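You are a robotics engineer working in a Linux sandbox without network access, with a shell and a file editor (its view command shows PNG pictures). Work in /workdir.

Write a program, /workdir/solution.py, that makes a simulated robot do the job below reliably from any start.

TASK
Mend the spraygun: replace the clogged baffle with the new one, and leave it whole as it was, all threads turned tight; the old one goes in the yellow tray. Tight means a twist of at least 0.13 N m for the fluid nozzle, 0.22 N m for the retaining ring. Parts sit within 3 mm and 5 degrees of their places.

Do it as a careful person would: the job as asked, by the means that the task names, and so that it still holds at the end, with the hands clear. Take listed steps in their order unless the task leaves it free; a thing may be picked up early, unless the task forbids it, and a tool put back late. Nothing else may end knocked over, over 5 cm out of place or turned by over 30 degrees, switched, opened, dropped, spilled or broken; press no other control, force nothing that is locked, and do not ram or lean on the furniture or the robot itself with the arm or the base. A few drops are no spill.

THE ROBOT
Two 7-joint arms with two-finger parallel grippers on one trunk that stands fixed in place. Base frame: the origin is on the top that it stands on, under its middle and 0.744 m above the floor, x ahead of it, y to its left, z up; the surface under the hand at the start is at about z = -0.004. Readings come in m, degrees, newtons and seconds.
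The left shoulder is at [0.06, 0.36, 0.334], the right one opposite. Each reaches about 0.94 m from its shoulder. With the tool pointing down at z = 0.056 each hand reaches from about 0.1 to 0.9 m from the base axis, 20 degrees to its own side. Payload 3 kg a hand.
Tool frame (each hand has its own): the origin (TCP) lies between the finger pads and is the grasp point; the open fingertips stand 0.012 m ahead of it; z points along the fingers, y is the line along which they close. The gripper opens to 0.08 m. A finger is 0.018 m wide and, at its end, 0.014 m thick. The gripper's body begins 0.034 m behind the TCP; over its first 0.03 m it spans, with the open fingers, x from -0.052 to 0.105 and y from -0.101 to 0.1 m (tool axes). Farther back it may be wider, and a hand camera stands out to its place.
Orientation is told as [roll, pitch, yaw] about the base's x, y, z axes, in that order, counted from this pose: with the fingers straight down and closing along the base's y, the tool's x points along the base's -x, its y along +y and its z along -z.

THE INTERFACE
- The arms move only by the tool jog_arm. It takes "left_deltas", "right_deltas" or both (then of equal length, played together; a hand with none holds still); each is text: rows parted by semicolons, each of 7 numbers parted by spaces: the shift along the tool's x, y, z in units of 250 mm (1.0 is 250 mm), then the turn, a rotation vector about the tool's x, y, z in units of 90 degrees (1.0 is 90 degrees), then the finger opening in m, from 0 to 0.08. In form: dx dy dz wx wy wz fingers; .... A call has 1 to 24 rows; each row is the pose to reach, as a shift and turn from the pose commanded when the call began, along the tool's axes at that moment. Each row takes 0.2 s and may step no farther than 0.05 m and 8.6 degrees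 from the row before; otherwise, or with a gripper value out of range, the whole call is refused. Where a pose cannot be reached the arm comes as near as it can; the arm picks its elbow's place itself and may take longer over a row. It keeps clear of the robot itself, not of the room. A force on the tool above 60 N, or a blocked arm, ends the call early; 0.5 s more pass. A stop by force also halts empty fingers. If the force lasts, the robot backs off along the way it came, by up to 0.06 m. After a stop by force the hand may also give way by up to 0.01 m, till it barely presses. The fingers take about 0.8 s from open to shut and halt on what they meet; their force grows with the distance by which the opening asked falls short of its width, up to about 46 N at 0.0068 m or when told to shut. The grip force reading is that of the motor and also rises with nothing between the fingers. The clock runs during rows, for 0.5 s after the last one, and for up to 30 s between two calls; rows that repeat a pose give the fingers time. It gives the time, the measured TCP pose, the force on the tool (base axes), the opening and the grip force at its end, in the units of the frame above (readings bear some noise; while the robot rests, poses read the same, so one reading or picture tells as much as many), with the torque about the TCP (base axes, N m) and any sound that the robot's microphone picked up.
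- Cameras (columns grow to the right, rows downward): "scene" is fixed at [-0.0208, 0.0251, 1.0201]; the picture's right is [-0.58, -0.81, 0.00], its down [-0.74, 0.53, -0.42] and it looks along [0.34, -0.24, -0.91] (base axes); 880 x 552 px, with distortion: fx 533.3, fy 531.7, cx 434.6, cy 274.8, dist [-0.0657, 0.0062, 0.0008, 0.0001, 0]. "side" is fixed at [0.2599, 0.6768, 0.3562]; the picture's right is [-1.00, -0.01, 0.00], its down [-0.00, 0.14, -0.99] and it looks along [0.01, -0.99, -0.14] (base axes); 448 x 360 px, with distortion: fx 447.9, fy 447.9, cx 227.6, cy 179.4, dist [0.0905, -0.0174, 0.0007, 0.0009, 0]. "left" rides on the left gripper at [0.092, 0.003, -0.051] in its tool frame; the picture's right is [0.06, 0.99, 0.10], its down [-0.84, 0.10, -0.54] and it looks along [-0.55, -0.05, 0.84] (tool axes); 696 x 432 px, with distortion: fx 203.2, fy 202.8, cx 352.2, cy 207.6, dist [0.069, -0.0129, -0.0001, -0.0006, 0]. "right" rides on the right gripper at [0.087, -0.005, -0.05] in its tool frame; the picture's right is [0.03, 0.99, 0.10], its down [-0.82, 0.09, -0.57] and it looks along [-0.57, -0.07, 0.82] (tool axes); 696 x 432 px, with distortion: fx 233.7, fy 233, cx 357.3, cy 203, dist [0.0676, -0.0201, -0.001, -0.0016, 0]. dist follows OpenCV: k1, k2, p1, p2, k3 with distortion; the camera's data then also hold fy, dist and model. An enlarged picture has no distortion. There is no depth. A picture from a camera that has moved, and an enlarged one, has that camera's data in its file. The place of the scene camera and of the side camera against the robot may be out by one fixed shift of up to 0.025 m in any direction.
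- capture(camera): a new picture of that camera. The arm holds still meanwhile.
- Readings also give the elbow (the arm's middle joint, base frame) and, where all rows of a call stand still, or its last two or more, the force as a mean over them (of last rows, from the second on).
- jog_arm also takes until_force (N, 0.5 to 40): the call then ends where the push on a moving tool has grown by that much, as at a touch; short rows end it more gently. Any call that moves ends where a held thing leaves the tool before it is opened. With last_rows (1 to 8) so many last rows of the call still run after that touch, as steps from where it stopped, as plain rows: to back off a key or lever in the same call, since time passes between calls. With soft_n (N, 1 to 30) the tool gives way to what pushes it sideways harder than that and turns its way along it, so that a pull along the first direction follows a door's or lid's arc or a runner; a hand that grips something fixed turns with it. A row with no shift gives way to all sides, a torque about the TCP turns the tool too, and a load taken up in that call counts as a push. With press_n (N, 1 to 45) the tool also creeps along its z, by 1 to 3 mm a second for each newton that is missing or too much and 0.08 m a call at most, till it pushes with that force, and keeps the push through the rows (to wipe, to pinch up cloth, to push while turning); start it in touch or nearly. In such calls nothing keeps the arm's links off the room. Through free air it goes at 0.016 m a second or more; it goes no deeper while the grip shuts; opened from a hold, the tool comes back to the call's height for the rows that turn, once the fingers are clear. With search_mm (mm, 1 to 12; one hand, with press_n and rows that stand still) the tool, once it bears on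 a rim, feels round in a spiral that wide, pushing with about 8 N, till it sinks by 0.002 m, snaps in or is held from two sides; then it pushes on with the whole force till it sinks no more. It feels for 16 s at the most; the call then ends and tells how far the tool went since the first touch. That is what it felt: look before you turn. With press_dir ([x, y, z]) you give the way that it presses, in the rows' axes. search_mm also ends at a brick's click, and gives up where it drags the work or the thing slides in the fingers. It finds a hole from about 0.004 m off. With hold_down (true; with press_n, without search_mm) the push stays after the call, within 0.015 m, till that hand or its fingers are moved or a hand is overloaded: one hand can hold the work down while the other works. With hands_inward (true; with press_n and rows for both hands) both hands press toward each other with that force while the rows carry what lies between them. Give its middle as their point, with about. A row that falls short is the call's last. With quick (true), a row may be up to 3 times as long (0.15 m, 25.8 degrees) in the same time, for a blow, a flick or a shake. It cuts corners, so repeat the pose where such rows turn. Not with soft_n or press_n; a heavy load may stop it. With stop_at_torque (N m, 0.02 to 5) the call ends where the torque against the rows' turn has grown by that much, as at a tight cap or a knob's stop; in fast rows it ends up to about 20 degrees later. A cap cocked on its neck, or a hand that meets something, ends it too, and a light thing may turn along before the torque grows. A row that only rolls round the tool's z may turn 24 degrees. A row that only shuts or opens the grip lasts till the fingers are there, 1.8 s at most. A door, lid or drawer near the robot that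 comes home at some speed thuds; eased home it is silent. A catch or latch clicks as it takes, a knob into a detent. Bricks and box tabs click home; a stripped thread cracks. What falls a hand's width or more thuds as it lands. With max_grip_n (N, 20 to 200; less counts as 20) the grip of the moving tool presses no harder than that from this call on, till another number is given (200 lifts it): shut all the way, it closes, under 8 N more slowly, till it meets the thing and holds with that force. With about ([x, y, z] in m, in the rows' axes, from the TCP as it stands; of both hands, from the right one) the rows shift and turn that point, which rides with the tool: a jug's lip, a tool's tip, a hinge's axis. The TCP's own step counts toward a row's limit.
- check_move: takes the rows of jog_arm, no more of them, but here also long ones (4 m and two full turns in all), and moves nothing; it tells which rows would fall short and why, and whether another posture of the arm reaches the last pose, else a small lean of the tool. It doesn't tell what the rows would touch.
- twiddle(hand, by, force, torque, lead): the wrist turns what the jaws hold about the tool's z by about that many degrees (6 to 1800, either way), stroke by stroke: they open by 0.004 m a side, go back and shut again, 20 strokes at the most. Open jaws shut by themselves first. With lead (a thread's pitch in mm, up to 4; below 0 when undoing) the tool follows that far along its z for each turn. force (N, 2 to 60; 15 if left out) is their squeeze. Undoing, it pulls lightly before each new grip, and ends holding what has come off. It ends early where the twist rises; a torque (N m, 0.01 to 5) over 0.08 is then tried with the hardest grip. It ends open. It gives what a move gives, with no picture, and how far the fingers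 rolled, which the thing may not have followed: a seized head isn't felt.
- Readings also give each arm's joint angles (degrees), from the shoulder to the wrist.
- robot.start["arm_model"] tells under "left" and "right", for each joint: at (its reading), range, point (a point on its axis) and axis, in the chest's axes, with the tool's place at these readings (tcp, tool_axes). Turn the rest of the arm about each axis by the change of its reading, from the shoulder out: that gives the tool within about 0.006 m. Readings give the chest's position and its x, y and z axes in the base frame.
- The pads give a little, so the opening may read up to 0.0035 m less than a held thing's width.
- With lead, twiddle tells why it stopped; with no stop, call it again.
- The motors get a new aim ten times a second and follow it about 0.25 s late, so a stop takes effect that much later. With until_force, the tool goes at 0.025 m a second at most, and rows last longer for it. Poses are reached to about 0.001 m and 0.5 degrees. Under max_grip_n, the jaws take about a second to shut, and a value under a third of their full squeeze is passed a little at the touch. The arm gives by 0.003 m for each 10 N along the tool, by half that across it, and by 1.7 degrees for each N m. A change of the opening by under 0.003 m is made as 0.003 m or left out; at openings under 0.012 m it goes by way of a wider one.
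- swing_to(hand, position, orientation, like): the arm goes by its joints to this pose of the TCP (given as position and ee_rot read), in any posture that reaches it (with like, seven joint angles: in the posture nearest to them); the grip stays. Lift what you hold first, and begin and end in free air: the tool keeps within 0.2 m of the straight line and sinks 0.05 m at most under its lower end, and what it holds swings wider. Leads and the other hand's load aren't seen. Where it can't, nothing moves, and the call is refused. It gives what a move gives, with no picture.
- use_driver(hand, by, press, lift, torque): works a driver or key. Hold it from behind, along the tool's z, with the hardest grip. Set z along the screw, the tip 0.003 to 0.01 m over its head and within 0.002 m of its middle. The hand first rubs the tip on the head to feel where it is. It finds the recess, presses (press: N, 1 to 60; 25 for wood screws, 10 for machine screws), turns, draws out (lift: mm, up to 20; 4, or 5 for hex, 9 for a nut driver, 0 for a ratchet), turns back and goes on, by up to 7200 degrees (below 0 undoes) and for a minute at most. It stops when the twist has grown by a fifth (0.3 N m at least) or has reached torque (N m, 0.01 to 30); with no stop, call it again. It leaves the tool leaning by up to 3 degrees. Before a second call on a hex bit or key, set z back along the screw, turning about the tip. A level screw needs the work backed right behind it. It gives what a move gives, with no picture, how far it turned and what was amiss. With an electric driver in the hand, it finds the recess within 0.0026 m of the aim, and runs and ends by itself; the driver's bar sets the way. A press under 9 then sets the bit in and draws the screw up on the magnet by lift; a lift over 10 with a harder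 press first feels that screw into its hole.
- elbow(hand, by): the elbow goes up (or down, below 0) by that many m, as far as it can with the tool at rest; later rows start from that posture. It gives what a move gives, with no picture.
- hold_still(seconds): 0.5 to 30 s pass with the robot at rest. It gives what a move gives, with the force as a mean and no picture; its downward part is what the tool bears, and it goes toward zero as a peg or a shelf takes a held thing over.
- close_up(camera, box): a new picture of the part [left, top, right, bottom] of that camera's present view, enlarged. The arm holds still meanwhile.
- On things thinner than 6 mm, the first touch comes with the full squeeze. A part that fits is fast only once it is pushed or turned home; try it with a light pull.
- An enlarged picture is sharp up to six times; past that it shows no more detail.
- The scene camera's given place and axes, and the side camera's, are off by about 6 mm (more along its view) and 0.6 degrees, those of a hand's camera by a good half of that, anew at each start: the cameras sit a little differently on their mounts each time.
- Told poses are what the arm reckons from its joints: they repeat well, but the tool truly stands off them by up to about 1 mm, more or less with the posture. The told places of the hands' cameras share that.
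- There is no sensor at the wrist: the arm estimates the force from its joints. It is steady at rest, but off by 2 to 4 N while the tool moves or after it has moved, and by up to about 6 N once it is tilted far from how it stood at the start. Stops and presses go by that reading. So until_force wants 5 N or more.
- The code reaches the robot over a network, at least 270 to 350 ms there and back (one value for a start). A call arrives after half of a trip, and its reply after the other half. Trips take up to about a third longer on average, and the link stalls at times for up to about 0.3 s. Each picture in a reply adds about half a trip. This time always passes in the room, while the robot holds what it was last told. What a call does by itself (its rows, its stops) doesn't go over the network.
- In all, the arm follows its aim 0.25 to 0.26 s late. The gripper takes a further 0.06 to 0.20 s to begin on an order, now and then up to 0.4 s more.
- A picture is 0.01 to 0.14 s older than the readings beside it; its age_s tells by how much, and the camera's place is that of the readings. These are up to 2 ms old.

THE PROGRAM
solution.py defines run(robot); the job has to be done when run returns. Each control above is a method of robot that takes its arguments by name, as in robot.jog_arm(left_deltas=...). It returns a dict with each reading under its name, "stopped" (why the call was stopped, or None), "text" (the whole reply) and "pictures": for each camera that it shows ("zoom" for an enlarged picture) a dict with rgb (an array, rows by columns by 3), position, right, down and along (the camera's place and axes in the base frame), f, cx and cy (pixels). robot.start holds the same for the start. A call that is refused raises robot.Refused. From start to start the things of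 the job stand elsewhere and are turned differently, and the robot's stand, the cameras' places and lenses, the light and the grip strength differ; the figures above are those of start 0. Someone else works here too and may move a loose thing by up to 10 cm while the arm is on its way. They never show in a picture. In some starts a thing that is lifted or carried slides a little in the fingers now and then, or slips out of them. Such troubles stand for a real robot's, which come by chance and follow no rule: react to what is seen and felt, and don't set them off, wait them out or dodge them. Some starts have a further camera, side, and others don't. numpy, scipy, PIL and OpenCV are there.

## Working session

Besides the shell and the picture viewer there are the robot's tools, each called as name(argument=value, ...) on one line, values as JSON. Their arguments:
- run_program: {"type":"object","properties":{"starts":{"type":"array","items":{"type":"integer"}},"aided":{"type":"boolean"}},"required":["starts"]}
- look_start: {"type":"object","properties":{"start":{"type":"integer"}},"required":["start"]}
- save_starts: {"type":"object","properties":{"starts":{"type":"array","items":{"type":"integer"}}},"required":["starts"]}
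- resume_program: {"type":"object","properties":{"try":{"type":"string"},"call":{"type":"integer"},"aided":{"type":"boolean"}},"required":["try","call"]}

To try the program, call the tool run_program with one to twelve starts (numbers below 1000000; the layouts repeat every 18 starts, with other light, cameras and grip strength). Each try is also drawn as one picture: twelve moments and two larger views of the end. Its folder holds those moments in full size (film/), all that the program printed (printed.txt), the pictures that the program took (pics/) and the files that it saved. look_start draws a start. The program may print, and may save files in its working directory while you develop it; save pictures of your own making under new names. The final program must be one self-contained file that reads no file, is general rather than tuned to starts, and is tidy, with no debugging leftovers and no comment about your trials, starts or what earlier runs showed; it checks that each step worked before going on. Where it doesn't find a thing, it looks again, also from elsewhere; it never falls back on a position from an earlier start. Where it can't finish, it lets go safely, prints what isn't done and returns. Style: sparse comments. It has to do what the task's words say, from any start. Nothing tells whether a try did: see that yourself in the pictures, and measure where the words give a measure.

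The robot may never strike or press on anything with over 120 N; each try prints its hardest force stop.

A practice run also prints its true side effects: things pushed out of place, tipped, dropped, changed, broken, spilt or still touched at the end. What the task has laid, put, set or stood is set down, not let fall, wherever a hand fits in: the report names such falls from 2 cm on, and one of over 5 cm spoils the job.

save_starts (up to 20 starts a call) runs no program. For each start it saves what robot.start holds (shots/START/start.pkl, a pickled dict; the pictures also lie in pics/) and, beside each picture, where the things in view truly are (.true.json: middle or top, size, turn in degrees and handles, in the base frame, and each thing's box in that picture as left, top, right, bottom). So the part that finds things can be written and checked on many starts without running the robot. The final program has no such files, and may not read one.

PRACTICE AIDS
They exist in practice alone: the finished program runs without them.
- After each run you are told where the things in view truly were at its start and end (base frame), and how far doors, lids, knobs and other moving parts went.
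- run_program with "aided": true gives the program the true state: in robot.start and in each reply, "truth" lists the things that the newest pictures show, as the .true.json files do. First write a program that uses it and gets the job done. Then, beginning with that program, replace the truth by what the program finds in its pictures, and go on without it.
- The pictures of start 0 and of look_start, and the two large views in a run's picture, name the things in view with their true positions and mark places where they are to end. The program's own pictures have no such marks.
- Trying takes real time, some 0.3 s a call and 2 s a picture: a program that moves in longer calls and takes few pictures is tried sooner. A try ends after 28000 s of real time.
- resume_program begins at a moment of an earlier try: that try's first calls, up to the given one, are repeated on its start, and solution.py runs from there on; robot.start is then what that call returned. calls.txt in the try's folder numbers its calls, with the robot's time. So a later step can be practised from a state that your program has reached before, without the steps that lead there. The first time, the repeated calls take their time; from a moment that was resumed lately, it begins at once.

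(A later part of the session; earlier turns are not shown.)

```bash
cd /workdir && cat dev/src/e_bench.py dev/src/f_hands.py
```

```text
# ---------------------------------------------------------------- the bench

CELL = 0.002
NECK_HEIGHT, BLOCK_HEIGHT, PLATE_HEIGHT = 0.137, 0.014, 0.009
GUN_BOXES = [((0.017, -0.044, 0), (0.129, 0.044, PLATE_HEIGHT)), ((0.045, -0.03, 0), (0.1, 0.03, 0.095)),
             ((-0.062, -0.017, 0.025), (0.168, 0.017, 0.125))]
TRAY_SIZE, TRAY_FLOOR = np.array([0.126, 0.096, 0.024]), 0.004
EASEL_RUN, EASEL_RISE, EASEL_DEPTH = 0.362, 0.627, 0.46


def plan_grid(centre, half_x, half_y, z):
    xs, ys = (middle + np.arange(-half, half, CELL) for middle, half in zip(centre, (half_x, half_y)))
    return grid(xs, ys, [z]).reshape(len(xs), len(ys), 3)


def work_area(z):
    return plan_grid((0.3, 0), 0.46, 0.66, z)


def smoothed(plan, sigma):
    return cv2.GaussianBlur(plan.astype(np.float32), (0, 0), sigma / CELL)


def peaks(plan, points, apart, least):
    """(height, point) of a map's peaks, the highest first."""
    tops = (plan == ndimage.maximum_filter(plan, 2 * round(apart / CELL) + 1)) & (plan > least)
    return sorted(zip(plan[tops], points[tops]), key=lambda peak: -peak[0])


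class Bench:
    """What stands on the table, as far as it has been seen."""

    def __init__(self):
        self.table, self.scale = 0.0, 1.05
        self.gun = self.tray = None
        self.easel = []
        self.ring = Part("retaining ring", RING_SHAPE, BLUE, 38.5, tip=11, seat=-7, leans=(0, 90, 180),
                         thread=Thread(1.25, 4.5, 0.38))
        self.cap = Part("air cap", CAP_SHAPE, BRASS, 24.4, tip=5.5, seat=10.3, period=180, leans=(0, 95, 180))
        self.nozzle = Part("fluid nozzle", NOZZLE_SHAPE, STEEL, 16.8, tip=11.8, foot=8.7, seat=1.6, leans=(95,),
                           thread=Thread(1.0, 2.7, 0.22))
        self.old, self.new = (Part(name, BAFFLE_SHAPE, colour, 24.7, tip=2.2, period=30, leans=(0, 90), grip=25)
                              for name, colour in (("clogged baffle", RED), ("new baffle", WHITE)))
        self.parts = [self.ring, self.cap, self.nozzle, self.old, self.new]
        self.head = Part("gun's head", Shape.stack((CAP_SHAPE, self.cap.seat), (RING_SHAPE, self.ring.seat)), BLUE,
                         period=180)
        self.block = Part("nozzle rest", BLOCK_SHAPE, WOOD, period=180)

    def seat(self, part, gun=None):
        gun = gun or self.gun
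        return Body(part.shape, gun.on_axis(part.seat), self.head.body.axes, self.scale)

    def on_gun(self, body):
        return level_gap(body.middle, self.gun.origin) < 0.02 and abs(body.middle[2] - self.gun.origin[2]) < 0.07

    def fitted(self):
        return [part for part in self.parts if part.body and self.on_gun(part.body)]

    def in_tray(self, point, margin=0.0):
        return self.tray is not None and np.all(np.abs((point - self.tray.centre) @ self.tray.axes)[:2]
                                                < TRAY_SIZE[:2] / 2 - margin)

    def gun_solids(self):
        foot = self.gun.origin - UP * NECK_HEIGHT * self.scale
        return [Solid.between(*box, foot, self.gun.axes, self.scale) for box in GUN_BOXES] + [
            Solid.post(self.gun.on_axis(-30), 0.015 * self.scale, 0.028 * self.scale)]

    def block_solids(self):
        top = self.block.body
        return [Solid.between((-0.027, -0.018, -BLOCK_HEIGHT), (0.027, 0.018, -0.002), top.origin, top.axes,
                              self.scale)] if top else []

    def solids(self, skip=()):
        """What a hand must keep clear of, but for the robot itself."""
        loose = [part.body for part in self.parts if part.body and part not in skip]
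        posts = [Solid.post(body.on_axis(body.shape.low), (body.shape.radius - 1) * body.scale * MM,
                            (body.shape.high - body.shape.low - 2) * body.scale * MM, body.axes) for body in loose]
        return ((self.gun_solids() if self.gun else []) + self.block_solids() + self.easel + posts
                + [self.tray] * bool(self.tray))

    def floor(self, point):
        """The point on the table, or on the low thing there, under a point."""
        tops = [self.table + TRAY_FLOOR * self.in_tray(point)]
        tops += [solid.centre[2] + solid.half[2] for solid in self.gun_solids()[:1] + FOOTPLATES
                 if solid.distance(np.array([*point[:2], solid.centre[2]])) < 0]
        return np.array([*point[:2], max(tops)])

    def head_places(self, views):
        """Where blue and brass lie together in the most views."""
        points = work_area(self.table + (NECK_HEIGHT + 0.017) * self.scale)
        plans = []
        for view in views:
            tones = view.tones(points)
            plans.append(np.sqrt(smoothed(BLUE.mask(tones), 0.014) * smoothed(BRASS.mask(tones), 0.014)))
        spread = [ndimage.maximum_filter(np.minimum(plan, 0.2), round(0.09 / CELL)) for plan in plans]
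        found = [(height, point, i) for i, plan in enumerate(plans)
                 for height, point in peaks((plan == ndimage.maximum_filter(plan, 21)) * (plan > 0.08)
                                            * (plan + sum(spread) - spread[i]), points, 0.02, 0.08)]
        return sorted(found, key=lambda item: -item[0])

    def likely_places(self, part, views):
        """Patches of a part's colour and size that stand out on most sides."""
        radius = part.shape.radius * self.scale * MM
        points = work_area(self.table + 0.01)
        known = [other.body.middle for other in self.parts + [self.block] if other.body and other is not part]
        found = []
        for i, view in enumerate(views):
            plan, coloured = np.log(view.sample(points) + np.float32(15)), part.colour.mask(view.tones(points))
            sides = []
            for side in map(heading, range(0, 360, 30)):
                def at(share, layer):
                    return np.roll(layer, np.rint(side[:2] * share * radius / CELL).astype(int), (0, 1))
                sides.append(np.max([np.abs(at(share, plan) - at(1.7, plan)).max(-1) * at(share, coloured)
                                     * (at(1.7, plan)[..., 1] > 3) for share in (0.3, 0.8)], axis=0))
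            score = smoothed(np.sort(np.minimum(sides, 0.4), axis=0)[1:7].mean(0), CELL)
            clutter = view.without(self.easel[:1] + self.gun_solids()[1:] + MAST + PEDESTALS).sample(points).max(-1) == 0
            for height, point in peaks(score * np.where(clutter, 0.3, 1), points, 1.5 * radius, 0.03)[:20]:
                taken = any(np.linalg.norm(point - other) < 0.018 for other in known)
                far = max(0, level_gap(point, (part.body or self.gun).origin) - 0.25)
                found.append((height * 0.3 ** taken / (1 + 8 * far), point, i))
        return sorted(found, key=lambda item: -item[0] - 0.5 * sum(
            height for height, point, i in found if i != item[2] and level_gap(point, item[1]) < 0.02))

    def find_gun(self, head, views):
        """The gun points from its head toward the dark plate of its stand."""
        plate = grid(np.linspace(0.022, 0.124, 18), np.linspace(-0.039, 0.039, 14), [PLATE_HEIGHT - NECK_HEIGHT])
        yaws = np.arange(0, 360, 2.0)
        points = np.array([head.origin + plate * head.scale @ turn(UP * yaw).T for yaw in yaws])
        tones = [view.without(MAST + FOOTPLATES + PEDESTALS).tones(points) for view in views]
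        score = sum(DARK.mask(t).mean(1) - BARE.mask(t).mean(1) for t in tones)
        yaw = yaws[np.argmax(ndimage.gaussian_filter1d(score, 2, mode="wrap"))]
        to_horns = wrap(head.yaw - yaw, 180)
        self.gun = Body(NECK_SHAPE, head.origin, turn(UP * (yaw + to_horns * (abs(to_horns) < 20))), head.scale)

    def find_tray(self, views, near=None):
        z = self.table + TRAY_SIZE[2] / 2
        points = work_area(z) if near is None else plan_grid(near, 0.22, 0.22, z)
        tones = [view.tones(points) for view in views]
        yellow = np.mean([cv2.morphologyEx(YELLOW.mask(t).astype(np.float32), cv2.MORPH_CLOSE, np.ones((7, 7)))
                          for t in tones], axis=0)
        bare = np.mean([BARE.mask(t) for t in tones], axis=0, dtype=np.float32)
        steps = np.arange(-48, 49) * CELL
        offsets = grid(steps, steps, [0]).reshape(97, 97, 3)
        best = (0.3, None)
        for yaw in range(0, 180, 4):
            outside = Solid((0, 0, 0), (*TRAY_SIZE[:2] / 2, 1), turn(UP * yaw), 0.012).distance(offsets)
            inner = np.clip(0.5 - outside / 0.012, 0, 1)
            rim = np.clip(1 - np.abs(outside - 0.014) / 0.008, 0, 1)
            score = (cv2.filter2D(yellow, -1, (inner - rim) / inner.sum())
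                     - cv2.filter2D(bare, -1, 0.5 * inner / inner.sum()))
            cell = np.unravel_index(score.argmax(), score.shape)
            if score[cell] > best[0]:
                best = (score[cell], Solid(points[cell], TRAY_SIZE / 2, turn(UP * yaw), 0.012, wall=0.006))
        self.tray = best[1] or self.tray
        return best[1] is not None

    def find_easel(self, views):
        """Fits the leaning sheet of the leaflet, starting from straight edges on the table."""
        rim = along_edges([(-0.5, 0, 0), (0.5, 0, 0), (0.5, EASEL_RUN, EASEL_RISE), (-0.5, EASEL_RUN, EASEL_RISE)], 0.06)
        face = grid(np.linspace(-0.47, 0.47, 9), np.linspace(0.05, 0.95, 6)) @ [[1, 0, 0], [0, EASEL_RUN, EASEL_RISE]]
        points = plan_grid(self.gun.origin, 0.6, 0.6, self.table)
        sheets = []
        for view in views:
            plan = cv2.cvtColor(view.sample(points), cv2.COLOR_RGB2GRAY)
            for line in cv2.createLineSegmentDetector(scale=0.5).detect(plan)[0].reshape(-1, 2, 2):
                a, b = points[0, 0] + np.c_[line[:, ::-1], [0, 0]] * CELL
                along = unit(b - a) * np.sign(np.cross(b - a, a - self.gun.origin)[2])
                if 0.08 < level_gap(a, b) < 0.5 and abs(wrap(bearing(along) - self.gun.yaw, 180)) < 40:
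                    sheets += [((a + b) / 2 + along * shift, turn(UP * bearing(along)), width)
                               for width in np.arange(0.38, 0.465, 0.012) for shift in np.arange(-0.2, 0.2, 0.01)
                               if abs(shift) < (width - level_gap(a, b)) / 2 + 0.02]
        if not sheets:
            return
        origins, axes, widths = (np.array(column) for column in zip(*sheets))
        rims, tangents, faces = (np.einsum("nij,mj->nmi", axes, p) * widths[:, None, None] for p in (*rim, face))
        score = 0
        for view in views:
            edges, open_view = Edges(view), view.without(MAST + PEDESTALS + FOOTPLATES)
            field = edges.field * (cv2.erode(open_view.rgb.max(-1), np.ones((7, 7))) > 0)[..., None]
            uv, normals = edges.outline(origins[:, None] + rims, tangents)
            codes = view.sample(origins[:, None] + rims, cv2.GaussianBlur(field, (0, 0), 2))
            tones = open_view.tones(origins[:, None] + faces)
            score += 7 * widths * (codes * direction_code(normals[..., 0], normals[..., 1])).sum(-1).mean(1)
            score += 0.2 * (tones[..., 2] > 1.25).mean(1) - 0.3 * BARE.mask(tones).mean(1)
        origin, axes, width = sheets[score.argmax()]
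        self.easel_score = score.max(), origin, axes, width
        if score.max() > 0.3:
            slope = axes @ turn(X_AXIS * np.degrees(np.arctan2(EASEL_RISE, EASEL_RUN)))
            self.easel = [Solid.between((-0.52, -0.02, -0.25), (0.52, 0.73, 0.01), origin, slope, width),
                          Solid.between((-0.52, 0.25, 0), (0.52, EASEL_DEPTH, 0.45), origin, axes, width)]

    def free_spots(self, views):
        """Bare places on the table near the gun."""
        points = plan_grid(self.gun.origin, 0.3, 0.3, self.table)
        bare = np.mean([smoothed(BARE.mask(view.tones(points)), 0.02) ** 4 for view in views], axis=0)
        points, bare = points[::8, ::8].reshape(-1, 3), bare[::8, ::8].ravel()
        return points[bare > min(0.5, 0.7 * bare.max())]


# ---------------------------------------------------------------- moving among the things

LOOKOUTS = [(0.40, 0.40, 0.45, -100, 12), (0.42, 0.24, 0.42, -150, 10), (0.30, 0.26, 0.42, -35, 15)]
ASIDE = (0.32, 0.64, 0.46, -60, 0)
YAWS = range(0, 360, 15)
TILTS = (0, -10, 10, -18, 20, -26, 30, 40, 48)


def way_to(pose, rise, back):
    """From a hover along the fingers, then straight down to the pose."""
    above = shifted(pose, UP * rise)
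    return [shifted(above, -back * tool_axes(pose)[:, 2]), above, pose]


class Hands:
    """Both arms; one works while the other keeps out of the way."""

    def __init__(self, robot, bench):
        readings = dict(robot.start)
        self.bench = bench
        self.arms = [Arm(robot, side, readings) for side in ("left", "right")]
        self.working = self.arms[0]

    def room(self, poses, opening, solids, hold=None):
        """The least clearance of the hand at the poses; the fingers need much less of it."""
        least, finger_points = 1.0, finger_skin(opening)
        hand_points = np.vstack([HAND_SKIN, hold.world(hold.shape.skin)]) if hold else HAND_SKIN
        for pose in poses:
            axes = tool_axes(pose)
            fingers, hand = (pose[:3] + points @ axes.T for points in (finger_points, hand_points))
            least = min(least, 2 * (hand[:, 2].min() - self.bench.table))
            for solid in solids + MAST + PEDESTALS:
                if solid.distance(pose[:3] - 0.08 * axes[:, 2]) < 0.17:
                    least = min(least, solid.distance(hand).min())
                if solid.distance(pose[:3]) < 0.06 + opening / 2:
                    least = min(least, 3 * solid.distance(fingers).min())
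            if least < -0.02:
                break
        return least

    def sees(self, arm, pose, point, solids):
        view = arm.camera.told_at(pose[:3], tool_axes(pose))
        sight = point + np.outer(np.linspace(0.15, 1, 25), view.origin - point)
        ahead = (point - pose[:3]) @ tool_axes(pose)
        return (0.035 < ahead[2] < 0.2 and np.hypot(*ahead[:2]) < 0.8 * ahead[2]
                and all(solid.distance(sight).min() > 0.004 for solid in solids + MAST))

    def strain(self, arm, pose, solids):
        """What a posture costs, or None if it is out of reach or the arm would touch something."""
        q, miss = arm.chain.solve(pose)
        centres, radii = arm.chain.balls(q)
        gaps = [centres[:, 2] - self.bench.table] + [solid.distance(centres) for solid in solids]
        if miss > 0.02 or (np.array(gaps) < radii + 0.003).any():
            return None
        spare = np.minimum(q - arm.chain.limits[:, 0], arm.chain.limits[:, 1] - q).min()
        stretch = max(0, level_gap(pose, arm.chain.points[0]) - 0.65)
        return 2000 * miss + 2 * max(0, 12 - spare) + 100 * stretch

    def ranked(self, arm, ways, opening, skip, target, each=3):
        """(cost, way) of the best few ways for each tilt, the cheapest first."""
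        solids, rated, kept = self.bench.solids(skip), [], []
        for way in ways:
            yaw, tilt = arm.unwound(way[-1])[3:]
            way = [make_pose(pose[:3], yaw, tilt) for pose in way]
            twist = abs(yaw - arm.chain.easy_yaw(way[-1]))
            room = self.room(way[::-1], opening, solids) if twist < 155 else 0
            if room > 0.003:
                blind = not self.sees(arm, way[0], target, solids)
                rated.append((tilt ** 2 / 20 + (twist / 40) ** 2 + 120 * max(0, 1 - room / 0.02) ** 2 + 50 * blind, way))
        for cost, way in sorted(rated, key=lambda item: item[0]):
            if sum(abs(other[0][4] - way[0][4]) < 3 for _, other in kept) < each:
                strain = self.strain(arm, way[-1], solids)
                if strain is not None:
                    kept.append((cost + strain, way))
        return sorted(kept, key=lambda item: item[0])

    def route(self, arm, way):
        """The lowest clear route to the start of a way, or None."""
        start, goal = arm.pose, way[0]
        solids, hold = self.bench.solids([arm.load]), arm.load and arm.load.hold
        need = min(0.018, self.room([start, goal], arm.opening, solids, hold) - 0.002)
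        low = max(start[2], goal[2])
        for height in [low] + [z for z in (0.13, 0.24, 0.3, 0.37, 0.46) if z > low + 0.02]:
            first, last = at_height(start, height), at_height(goal, height)
            ahead = [shifted(pose, X_AXIS * max(0, 0.32 - pose[0])) for pose in (first, last)]
            for route in ([first, last, goal], [first, (ahead[0] + ahead[1]) / 2, last, goal], [first, *ahead, last, goal]):
                if (self.room(arm.steps([start, *route], 0.02, 12), arm.opening, solids, hold) > need
                        and arm.can_follow(route + way[1:])):
                    return route
        return None

    def travel(self, arm, way):
        route = self.route(arm, way)
        if route:
            arm.move(*route, stride=0.025 if arm.load else 0.04)
        return bool(route)

    def send(self, arm, left_pose):
        """Takes an arm to a pose given for the left one, or to its mirror image."""
        pose = arm.unwound(np.array(left_pose) * [1, arm.sign, 1, arm.sign, 1])
        if np.linalg.norm(arm.point - pose[:3]) > 0.01 and self.travel(arm, [pose]):
            arm.straighten()

    def use(self, arm):
        self.working = arm
        for other in self.arms:
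            if other is not arm:
                self.send(other, ASIDE)

    def take_first(self, arm, options):
        """Goes to the start of the first of the ranked ways that the robot can follow."""
        self.use(arm)
        return next((way for _, way in options[:8] if self.travel(arm, way)), None)

    def peer_at(self, point, skip, arm=None):
        """Brings a hand's camera to where it sees a point from near; gives that arm."""
        solids = self.bench.solids(skip)
        for arm in [arm] if arm else sorted(self.arms, key=lambda other: other is not self.working):
            if self.sees(arm, arm.pose, point, solids):
                return arm
            for back in (0.07, 0.13, 0.19):
                ways = [way_to(make_pose(point, yaw, tilt), 0, back)[:1] for yaw in YAWS for tilt in (0, -20, 25)]
                ways = [way for way in ways if self.sees(arm, way[0], point, solids)]
                options = self.ranked(arm, ways, FULL_OPENING, skip, point)
                if options and self.take_first(arm, options):
                    return arm
        return None

    def back_off(self):
        """After trouble: frees the working hand from whatever it is at."""
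        arm = self.working
        if not arm.load:
            arm.open(max(arm.width + 0.012, 0.03))
        solids = self.bench.solids([arm.load])
        if self.room([arm.pose], arm.opening, solids, arm.load and arm.load.hold) < 0.015 or arm.point[2] < 0.05:
            ends = [shifted(arm.pose, 0.06 * way) for way in (UP, -arm.axes[:, 2])]
            arm.follow([max(ends, key=lambda end: self.room([end], arm.opening, solids))], 0.008)
```

```bash
cd /workdir && cat dev/src/g_job.py
```

```text
# ---------------------------------------------------------------- looking

SEEN = 0.33


class Eyes:
    def __init__(self, robot, bench, hands):
        self.bench, self.hands = bench, hands
        self.cameras = [Camera(robot, "scene")] + [arm.camera for arm in hands.arms]
        self.spots = None

    def survey(self, lookout=None):
        """A picture from each camera, with the empty hands at a lookout if one is given."""
        for arm in sorted(self.hands.arms, key=lambda arm: arm is not self.hands.working):
            if lookout and not arm.load:
                self.hands.send(arm, lookout)
                if arm.point[2] > 0.35:
                    arm.open()
        return [camera.capture() for camera in self.cameras]

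    def take_stock(self):
        """Finds the gun and the things round it, and trues the cameras up on the gun's head."""
        bench, hands = self.bench, self.hands
        table = plan_grid((0.27, 0), 0.18, 0.3, bench.table)
        for camera, view in zip(self.cameras, self.survey(LOOKOUTS[0])):
            colours = view.without(MAST + PEDESTALS).sample(table).reshape(-1, 3)
            camera.grey = np.median(colours[colours.min(1) > 0], axis=0)
        pads = [arm.camera.sight_pads() for arm in hands.arms]
        views = self.find_head()
        bench.find_gun(bench.head.body, views)
        bench.find_easel(views)
        heads = {arm: self.measure_head(arm, sightings) for arm, sightings in zip(hands.arms, pads)}
        heads = {arm: head for arm, head in heads.items() if head}
        if not heads:
            raise Trouble("no hand got a close look at the gun's head")
        first, last = list(heads.values())[0], list(heads.values())[-1]
        bench.scale = (first.scale + last.scale) / 2
        bench.head.body = Body(first.shape, (first.origin + last.origin) / 2,
                               turn(UP * (first.yaw + wrap(last.yaw - first.yaw, 180) / 2)), bench.scale)
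        bench.table = bench.head.body.origin[2] - NECK_HEIGHT * bench.scale
        for arm, head in heads.items():
            arm.gun = Body(NECK_SHAPE, head.origin, scale=bench.scale)
        for part in (bench.old, bench.nozzle, bench.cap, bench.ring):
            part.body = bench.seat(part, bench.head.body)
        self.survey(LOOKOUTS[0])
        self.align_scene()
        views = self.survey()
        bench.find_gun(bench.head.body, views)
        bench.find_easel(views)
        bench.find_tray(views)
        self.spots = bench.free_spots(views)
        self.find_among(bench.block, [place for place in bench.likely_places(bench.block, views)
                                      if level_gap(place[1], bench.gun.origin) < 0.35 and not bench.in_tray(place[1])][:4])

    def align_scene(self):
        head, scene = self.bench.head, self.cameras[0]
        view = scene.close_up(head.body.middle, 0.085)
        seen = view and spot(view, [head.body], head.colour, 0.055, view.axes[:, 2], 0, (0, 0, 3))
        if seen and seen.support > SEEN:
            scene.correction[:3] += scene.told().axes.T @ (head.body.origin - seen.body.origin)

    def sight_head(self, camera, point, within):
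        """The head stands the higher over the table, the bigger the gun is."""
        bench, view = self.bench, camera.close_up(point, 0.04 + within)
        if view is None:
            return None
        ray, guesses = unit(point - view.origin), []
        for scale in (1.05, 0.9, 0.95, 1.0, 1.1, 1.15):
            body = Body(bench.head.shape, UP * (bench.table + NECK_HEIGHT * scale), scale=scale)
            middle = point + ray * (body.middle[2] - point[2]) / ray[2]
            guesses += bench.head.spun(body.moved(middle - body.middle))
        seen = spot(view, guesses, bench.head.colour, within, UP, 0.004, (0, 0, 10))
        return seen if seen.support > SEEN else None

    def find_head(self):
        for lookout in LOOKOUTS:
            places = self.bench.head_places(self.survey(lookout))[:6]
            for _, point, i in sorted(places, key=lambda place: 0.2 * (place[2] == 0) - place[0]):
                seen = self.sight_head(self.cameras[i], point, 0.025)
                if seen:
                    self.bench.head.body, self.bench.scale = seen.body, seen.body.scale
                    self.align_scene()
                    return self.survey()
        raise Trouble("the spray gun was not found")

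    def measure_head(self, arm, pads):
        """Views the head from three sides, and solves for its place and size and the camera's error."""
        hands, camera, head = self.hands, arm.camera, self.bench.head.body
        hands.use(arm)
        sightings = []
        for height, sides in ((0.13, (-50, 0, 50)), (0.07, (-100, -70, -40)), (0.07, (0, 20, -20)), (0.07, (100, 70, 40))):
            poses = [make_pose(head.middle + UP * height, arm.chain.easy_yaw(head.middle) + side) for side in sides]
            if not any(hands.room([pose], arm.opening, self.bench.easel) > 0.005 and hands.travel(arm, [pose])
                       for pose in poses):
                return None
            seen = self.sight_head(camera, head.middle, 0.2 * height)
            if seen:
                head = seen.body
                sightings.append((seen.edges, seen.edges.view, camera.told().axes))
        if len(sightings) < 3:
            return None

        def scene(x):
            body = head.moved(x[6:9], UP * x[9], x[10])
            return [(edges, camera.nudged(view, axes, x), *(pad or [body])) for edges, view, axes, *pad in sightings + pads]

        x = refine(scene, [0.002] * 3 + [0.4] * 3 + [0.005] * 3 + [5, 0.04], blurs=(8, 6, 4, 3, 2, 2, 1.4, 1, 1, 0.8))
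        head = scene(x)[0][2]
        if min(edges.support(head) for edges, _, _ in sightings) < SEEN:
            return None
        camera.correction += x[:6]
        return head

    def screens(self, part):
        bench = self.bench
        return ([bench.gun] + [other.body for other in bench.parts if other.body and other is not part]
                + bench.block_solids() * (part is not bench.block))

    def sight_loose(self, camera, part, point, within, known=()):
        bench = self.bench
        view = camera.close_up(point, part.shape.radius * MM + 0.014 + within)
        floor = bench.floor(point)
        if part is bench.block:
            floor[2] = bench.table + BLOCK_HEIGHT * bench.scale
        guesses = [*known, *part.resting(floor, bench.scale)]
        return view and spot(view, guesses, part.colour, within, UP, 0.3 * MM, (1, 1, 10), self.screens(part))

    def sight_on_gun(self, arm, part):
        seat = self.bench.seat(part, arm.gun)
        view = arm.camera.close_up(seat.middle + UP * 0.004, seat.reach + 0.012)
        guesses = part.spun(seat) + [seat.moved(UP * 0.006, 20 * heading(side)) for side in range(0, 360, 45)]
        return spot(view, guesses, part.colour, 0.014, unit((view.origin - seat.origin) * [1, 1, 0]), 0.15 * MM,
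                    (4, 4, 10), self.screens(part))

    def look_at(self, part, arm=None):
        """Looks from near whether a part is about where it was last seen, and just how it lies."""
        bench, mounted = self.bench, self.bench.on_gun(part.body)
        arm = self.hands.peer_at(part.body.middle, bench.fitted() if mounted else [part], arm)
        if arm is None:
            return False
        if mounted:
            seen = self.sight_on_gun(arm, part)
        else:
            seen = self.sight_loose(arm.camera, part, part.body.middle, 0.014, part.spun(part.body))
        if seen.support > SEEN:
            turned = part.period * round(wrap(part.body.yaw - seen.body.yaw) / 180) * (part is bench.cap)
            part.body = seen.body.moved(twist=seen.body.axes[:, 2] * turned)
        return seen.support > SEEN

    def look_in_hand(self, arm):
        part = arm.load
        view = arm.camera.in_tool_frame(arm.camera.close_up(arm.carried(part.hold).middle, part.hold.reach + 0.01))
        ray = unit(part.hold.middle - view.origin)
        guesses = [part.hold.moved(ray * depth * MM, Y_AXIS * pitch)
                   for depth in (0, -4, 4) for pitch in (0, -8, 8, -16, 16, -28, 28)]
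        seen = spot(view, guesses, part.colour, 0.01, ray, 0.002, (1, 8, 3), finger_solids(arm.width))
        if seen.support > 0.8 * SEEN:
            part.hold = seen.body

    def find_among(self, part, places):
        best = Sighting(SEEN, None, None)
        for _, point, i in places:
            seen = self.sight_loose(self.cameras[i], part, point, 0.018)
            if seen and seen.support > best.support:
                best = seen
            if best.support > 0.48:
                break
        part.body = best.body or part.body
        return best.body is not None

    def search(self, part):
        """Looks all over for a part."""
        bench = self.bench
        if part.body and level_gap(part.body.origin, bench.gun.origin) < 0.04:
            part.body = bench.seat(part)
            if self.look_at(part):
                return
        last = part.body
        for lookout in [None] + LOOKOUTS:
            views = self.survey(lookout)
            bench.find_tray(views)
            if self.find_among(part, bench.likely_places(part, views)[:7]) and self.look_at(part):
                return
            part.body = last
        part.body = None
        raise Trouble(f"the {part.name} was not found")

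    def find_tray(self):
        if not any(self.bench.find_tray(self.survey(lookout)) for lookout in [None] + LOOKOUTS):
            raise Trouble("the yellow tray was not found")


# ---------------------------------------------------------------- places for a part

class Place:
    """Somewhere to put a part: it may be set down at these leans, and goes in by depth."""

    leans, depth, slack, cost = (0, -12, 12, -24, 24), 0.0, 0.004, 0

    def __init__(self, eyes, part):
        self.eyes, self.bench, self.part = eyes, eyes.bench, part

    def neighbours(self):
        return []

    def yaws(self, hold, tilt):
        return YAWS

    def pose(self, hold, point, yaw, tilt):
        axes = tool_axes(make_pose(point, yaw, tilt))
        lift = self.part.shape.radius * hold.scale * MM * np.hypot(*(axes @ hold.axes[:, 2])[:2])
        return make_pose(point + UP * lift - axes @ hold.on_axis(self.part.foot), yaw, tilt)

    def way(self, pose):
        return way_to(pose, 0.016, 0.05)

    def ways(self, arm, hold):
        tilts = [wrap(upright_tilt(hold) + lean) for lean in self.leans]
        tilts = [tilt for tilt in tilts if -50 < tilt < 68 and abs(tilt) <= abs(tilts[0]) + 0.1]
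        return [(point, [self.way(self.pose(hold, point, yaw, tilt)) for tilt in tilts for yaw in self.yaws(hold, tilt)])
                for point in self.points(arm)]

    def expected(self, held):
        """How the part will stand once it is let go."""
        foot = held.on_axis(self.part.foot)
        foot[2] -= self.part.shape.radius * held.scale * MM * np.sin(np.radians(held.lean))
        axes = turn(unit(np.cross(held.axes[:, 2], UP)) * held.lean) @ held.axes
        return Body(held.shape, foot - UP * self.part.foot * held.scale * MM, axes, held.scale)


def upright_tilt(hold):
    return np.degrees(np.arctan2(hold.axes[0, 2], -hold.axes[2, 2]))


class OnTable(Place):
    def points(self, arm):
        bench, spots = self.bench, self.eyes.spots
        tall = bench.gun_solids() + bench.easel + MAST + PEDESTALS
        cost = np.linalg.norm((spots - bench.gun.origin)[:, :2], axis=1)
        for solids, height, wanted in ((tall, 0.05, 0.13), (bench.solids([self.part]) + FOOTPLATES, 0.005, 0.075)):
            cost += 8 * np.maximum(wanted - np.min([solid.distance(spots + UP * height) for solid in solids], axis=0), 0)
        cost += 5 * np.maximum(np.abs(np.linalg.norm((spots - arm.chain.points[0])[:, :2], axis=1) - 0.5) - 0.15, 0)
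        cost += 5 * np.maximum(0.14 - spots[:, 0], 0) + [bench.in_tray(spot) for spot in spots]
        first = spots[cost.argmin()]
        return [first, spots[(cost + (np.linalg.norm(spots - first, axis=1) < 0.05)).argmin()]]

    def confirm(self, arm, point):
        view = arm.camera.capture()
        tones = view.tones(plan_grid(point, 0.022, 0.022, point[2]))
        if (tones[..., 1] > 0.3).mean() > 0.15 or tones[..., 2].std() > 0.2 * tones[..., 2].mean():
            self.eyes.spots = self.eyes.spots[np.linalg.norm(self.eyes.spots - point, axis=1) > 0.05]

    def holds(self, body):
        return not self.bench.on_gun(body)


class OnItsSide(OnTable):
    leans = (90, -90, 75, -75, 105, -105)

    def ways(self, arm, hold):
        self.leans = sorted(self.leans, key=lambda lean: (abs(lean) != 90, abs(wrap(upright_tilt(hold) + lean))))
        return super().ways(arm, hold)

    def expected(self, held):
        return held


class InTray(Place):
    def points(self, arm):
        if self.bench.tray is None:
            self.eyes.find_tray()
        tray = self.bench.tray
        return [self.bench.floor(tray.centre + tray.axes[:, 0] * shift) for shift in (0, -0.025, 0.025)]

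    def confirm(self, arm, point):
        if not self.bench.find_tray([arm.camera.capture()], point):
            self.eyes.find_tray()

    def holds(self, body):
        return self.bench.in_tray(body.middle, 0.008) and body.bottom < self.bench.table + 0.012


class InRest(Place):
    """The nozzle stands with its stem in the hole of another thing."""

    leans, depth, slack = (0, -8, 8, -16, 16), 0.01, 0.003

    def __init__(self, eyes, rest):
        super().__init__(eyes, eyes.bench.nozzle)
        self.rest = rest

    def neighbours(self):
        return [self.rest]

    def points(self, arm):
        body = self.rest.body
        return [body.on_axis(body.shape.high)] if body and body.lean < 10 and not self.bench.on_gun(body) else []

    def confirm(self, arm, point):
        if not self.eyes.look_at(self.rest, arm):
            self.rest.body = None

    def holds(self, body):
        return not self.bench.on_gun(body)


class OnGun(Place):
    leans, slack = (0,), 0.0018

    def __init__(self, eyes, part):
        super().__init__(eyes, part)
        self.start = (part.thread.length if part.thread else 0) * self.bench.scale * MM
        top = max([NECK_SHAPE.high] + [other.seat + other.shape.high for other in self.neighbours() if other is not part])
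        self.depth = (top - part.seat) * self.bench.scale * MM - self.start

    def neighbours(self):
        return self.bench.fitted()

    def points(self, arm):
        return [self.bench.seat(self.part, arm.gun).on_axis(self.part.foot) + UP * self.start] if arm.gun else []

    def yaws(self, hold, tilt):
        if self.part is not self.bench.cap:
            return YAWS
        yaw = self.bench.head.body.yaw - bearing(tool_axes(make_pose(UP, 0, tilt)) @ hold.axes[:, 0])
        return [yaw, yaw + 180]

    def way(self, pose):
        return way_to(pose, max(self.depth + 0.02, 0.05), 0.015)

    def confirm(self, arm, point):
        pass

    def holds(self, body):
        off = body.origin - self.bench.seat(self.part, self.eyes.hands.working.gun).origin
        turned = abs(wrap(body.yaw - self.bench.head.body.yaw, 180)) * (self.part is self.bench.cap)
        return np.hypot(*off[:2]) < 0.0025 and -0.002 < off[2] < self.start + 0.002 and body.lean < 6 and turned < 3


# ---------------------------------------------------------------- the job

class Job:
    ATTEMPTS = 9

    def __init__(self, robot):
        self.robot, self.bench = robot, Bench()
        self.hands = Hands(robot, self.bench)
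        self.eyes = Eyes(robot, self.bench, self.hands)

    def opening(self, part):
        return part.width * self.bench.scale * MM + 0.013

    def grasp(self, part, yaw, tilt):
        """The way in to a grip on a part."""
        body, axes = part.body, tool_axes(make_pose(UP, yaw, tilt))
        slant = np.arccos(np.clip(axes[:, 2] @ body.axes[:, 2], -1, 1))
        pad = body.on_axis(part.tip) + body.axes[:, 2] * PAD_HALF * (1 + 0.25 * abs(np.sin(2 * slant)))
        if body.lean > 50 and part is not self.bench.nozzle:
            pad = body.on_axis(6 if body.lean > 135 else 14)
        if self.bench.on_gun(body):
            return OnGun(self.eyes, part).way(make_pose(pad - PAD_MIDDLE * axes[:, 2], yaw, tilt))
        lowest = PAD_HALF * np.abs(axes[2]).sum()
        pad[2] = max(pad[2], self.bench.floor(pad)[2] + lowest + 0.0022)
        return way_to(make_pose(pad - PAD_MIDDLE * axes[:, 2], yaw, tilt), 0.016, 0.05)

    def grasps(self, arm, part, tilts=TILTS):
        body, mounted = part.body, self.bench.on_gun(part.body)
        yaws = [bearing(body.axes[:, 2]) + side for side in (0, 180)] if 15 < body.lean < 165 else YAWS
        ways = [self.grasp(part, yaw, tilt) for yaw in yaws for tilt in tilts]
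        stands = [other for other in self.bench.parts if other.body and level_gap(other.body.middle, body.middle) < 0.01]
        skip = self.bench.fitted() if mounted else stands
        return self.hands.ranked(arm, ways, self.opening(part), skip, body.middle) if arm.gun or not mounted else []

    @staticmethod
    def hold_at(body, point, axes):
        hold = Body(body.shape, axes.T @ (body.origin - point), axes.T @ body.axes, body.scale)
        hold = hold.moved(twist=np.degrees(np.cross(hold.axes[:, 2], unit(hold.axes[:, 2] * [1, 0, 1]))))
        return hold.moved(-Y_AXIS * hold.middle[1])

    def settings(self, arm, part, hold, places):
        """(cost, way, place, point) of the ways to set a held part down, the cheapest first."""
        found = []
        for place in places:
            for rank, (point, ways) in enumerate(place.ways(arm, hold)):
                options = self.hands.ranked(arm, ways, self.opening(part), [part] + place.neighbours(), point)
                found += [(cost + place.cost + 15 * rank + 4 * abs(wrap(way[0][4] - upright_tilt(hold), 90)),
                           way, place, point) for cost, way in options]
        return sorted(found, key=lambda item: item[0])

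    def reach_for(self, part, places, tilts):
        """Chooses an arm and a grip from which the part can be set down, and hovers there."""
        plans = []
        for arm in self.hands.arms:
            known = {}
            for cost, way in self.grasps(arm, part, tilts):
                hold = self.hold_at(part.body, way[-1][:3], tool_axes(way[-1]))
                key = round(upright_tilt(hold)), round(way[-1][3]) * (part is self.bench.cap)
                if places and key not in known:
                    known[key] = self.settings(arm, part, hold, places)
                if not places or known[key]:
                    cost += 35 * (arm is not self.hands.working) + (known[key][0][0] if places else 0)
                    plans.append((cost, arm, way, known.get(key)))
        for _, arm, way, settings in sorted(plans, key=lambda plan: plan[0])[:30]:
            self.hands.use(arm)
            if not places or any(self.hands.route(arm, setting[1]) for setting in settings[:4]):
                if self.hands.room([arm.pose], self.opening(part), self.bench.solids()) > 0:
                    arm.opening = self.opening(part)
                if self.hands.travel(arm, way):
                    return arm, way
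        raise Trouble(f"no way was found to take the {part.name}")

    def close_in(self, part, places, tilts=TILTS):
        """Brings open fingers round a part, with a last look from just above it."""
        arm, way = self.reach_for(part, places, tilts)
        before = part.body
        if self.hands.sees(arm, arm.pose, before.middle, self.bench.solids([part] + self.bench.fitted())):
            if not self.eyes.look_at(part, arm) or np.linalg.norm(part.body.middle - before.middle) > 0.008:
                raise Trouble(f"the {part.name} has been moved")
        if part.thread and OnGun(self.eyes, part).holds(part.body):
            part.body = Body(part.shape, [*arm.gun.origin[:2], part.body.origin[2]], scale=self.bench.scale)
        way = self.grasp(part, *way[-1][3:])
        arm.open(self.opening(part))
        arm.move(way[0], stride=0.01)
        if not (arm.ease_to(way[1], 0.005) and arm.ease_to(way[2], 0.004)):
            raise Trouble(f"the fingers met something on their way to the {part.name}")
        arm.settle(way[2])
        return arm, way

    def pick(self, part, places):
        threaded = part.thread and OnGun(self.eyes, part).holds(part.body)
        arm, way = self.close_in(part, places, (0,) if threaded else TILTS)
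        hold = self.hold_at(part.body, arm.point, arm.axes)
        if threaded:
            for _ in range(3):
                stopped = arm.twiddle(by=-1800, force=60, lead=-part.thread.pitch)[1]
                if stopped:
                    break
            if "come off" not in stopped:
                raise Trouble(f"the {part.name} did not come off its thread")
        elif abs(arm.shut(part.grip) - part.width * self.bench.scale * MM) > 0.004:
            raise Trouble(f"the fingers did not close on the {part.name}")
        arm.load, part.hold, part.body = part, hold, None
        start = arm.pose
        arm.move(shifted(start, way[1][:3] - way[2][:3]), shifted(start, way[0][:3] - way[2][:3]), stride=0.006)

    def lower(self, arm, place, pose):
        """Lowers the load till it bears on something; tells whether that is as deep as it should go."""
        entry = shifted(pose, UP * (place.depth + 0.004))
        if not arm.ease_to(entry, 0.005):
            return False
        arm.settle(entry)
        for _ in range(3):
            touched = arm.feel(shifted(pose, -UP * (place.slack + 0.004)), 0.0015 + place.depth / 40)
            if arm.point[2] < pose[2] + place.slack:
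                return touched
            arm.move(at_height(pose, arm.point[2] + 0.002))
        if place.depth:
            arm.stand(8, press_n=9, search_mm=3)
        return arm.point[2] < pose[2] + place.slack

    def put(self, arm, places):
        part = arm.load
        self.eyes.look_in_hand(arm)
        for _, way, place, point in self.settings(arm, part, part.hold, places)[:12]:
            if self.hands.travel(arm, way):
                break
        else:
            raise Trouble(f"no way was found to set the {part.name} down")
        place.confirm(arm, point)
        near = [other for other in place.points(arm) if level_gap(other, point) < 0.012]
        if not near:
            raise Trouble(f"the place for the {part.name} has changed")
        lean = way[0][4] - upright_tilt(part.hold)
        self.eyes.look_in_hand(arm)
        tilt = wrap(upright_tilt(part.hold) + lean)
        if abs(tilt - way[0][4]) > 8:
            raise Trouble(f"the {part.name} has turned in the fingers")
        yaw = way[0][3] + min((wrap(yaw - way[0][3]) for yaw in place.yaws(part.hold, tilt)), key=abs)
        way = place.way(place.pose(part.hold, near[0], yaw, tilt))
        arm.move(way[0], stride=0.01)
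        if not (arm.ease_to(way[1], 0.005) and self.lower(arm, place, way[2])):
            arm.move(at_height(arm.pose, max(way[1][2], arm.point[2])), way[0], stride=0.006)
            raise Trouble(f"the {part.name} did not go into its place")
        part.body = place.expected(arm.carried(part.hold))
        arm.open(self.opening(part))
        arm.move(way[1], way[0], stride=0.012)

    def bring(self, part, *places):
        """Takes a part to the first of the places, or else to a further one, till it is seen there."""
        bench, eyes = self.bench, self.eyes
        for attempt in range(self.ATTEMPTS + 1):
            try:
                arm = self.hands.working
                if not arm.load:
                    if not (part.body and part.body.origin[2] < bench.gun.origin[2] + 0.02 and eyes.look_at(part)):
                        eyes.search(part)
                    if places[0].holds(part.body):
                        return
                if attempt < self.ATTEMPTS:
                    options = list(places) + self.stopovers(part, attempt)
                    if not self.hands.working.load:
                        self.pick(part, options)
                    self.put(self.hands.working, options)
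            except Trouble as trouble:
                print(f"{trouble}; trying again")
                self.recover()
        raise Trouble(f"the {part.name} could not be brought to its place")

    def stopovers(self, part, attempt):
        """Places from which a part can be taken anew, with a better grip."""
        bench = self.bench
        if part is bench.nozzle:
            places = [InRest(self.eyes, rest) for rest in (bench.block, bench.old)]
        else:
            places = [OnTable(self.eyes, part)]
        places.append(OnItsSide(self.eyes, part))
        for place in places:
            place.cost = 400 if isinstance(place, OnItsSide) else 150
        return places

    def recover(self):
        try:
            self.hands.back_off()
        except Trouble as trouble:
            print(trouble)

    def tighten(self, part):
        """Screws a part down till it takes the twist twice over, and is seen on its seat."""
        arm, way = self.close_in(part, [], (0,))
        stops = 0
        for _ in range(5):
            rolled, stopped = arm.twiddle(by=90 if stops else 900, force=25, torque=part.thread.torque,
                                          lead=part.thread.pitch)
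            stops = stops * (rolled < 45) + ("torque" in stopped)
            if stops == 2 or arm.point[2] < way[2][2] - part.thread.length * MM - 0.002:
                break
        arm.open(self.opening(part))
        arm.move(at_height(arm.pose, way[0][2]), stride=0.012)
        sunk = self.eyes.look_at(part, arm) and part.body.origin[2] < self.bench.seat(part, arm.gun).origin[2] + 1.3 * MM
        if not (stops and sunk):
            raise Trouble(f"the {part.name} did not turn tight")

    def fit(self, part):
        for attempt in range(3):
            self.bring(part, OnGun(self.eyes, part))
            try:
                return part.thread and self.tighten(part)
            except Trouble as trouble:
                print(f"{trouble}; trying again")
                self.recover()
        raise Trouble(f"the {part.name} is not tight")

    def steps(self):
        bench, eyes = self.bench, self.eyes

        def rest_nozzle(*rests):
            places = [InRest(eyes, rest) for rest in rests]
            for rank, place in enumerate(places):
                place.cost = 100 * rank
            self.bring(bench.nozzle, *places)

        return [("find the gun", eyes.take_stock),
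                ("find the new baffle", lambda: eyes.search(bench.new)),
                ("take the retaining ring off", lambda: self.bring(bench.ring, OnTable(eyes, bench.ring))),
                ("take the air cap off", lambda: self.bring(bench.cap, OnTable(eyes, bench.cap))),
                ("take the fluid nozzle out", lambda: rest_nozzle(bench.block, bench.new)),
                ("put the clogged baffle in the tray", lambda: self.bring(bench.old, InTray(eyes, bench.old))),
                ("fit the new baffle", lambda: self.fit(bench.new)),
                ("fit and tighten the fluid nozzle", lambda: self.fit(bench.nozzle)),
                ("fit the air cap", lambda: self.fit(bench.cap)),
                ("fit and tighten the retaining ring", lambda: self.fit(bench.ring))]

    def leave(self):
        """Sets down what is still held, and takes the hands clear."""
        for _ in range(4):
            try:
                arm = self.hands.working
                if arm.load:
                    self.put(arm, self.stopovers(arm.load, 0))
                return self.hands.send(arm, ASIDE)
            except Trouble:
                self.recover()


def run(robot):
    job = Job(robot)
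    steps = job.steps()
    try:
        while steps:
            steps[0][1]()
            print(f"done: {steps.pop(0)[0]}")
    except (Trouble, robot.Refused) as trouble:
        print(f"stopped: {trouble}")
        print("not done: " + "; ".join(name for name, _ in steps))
    job.leave()
```

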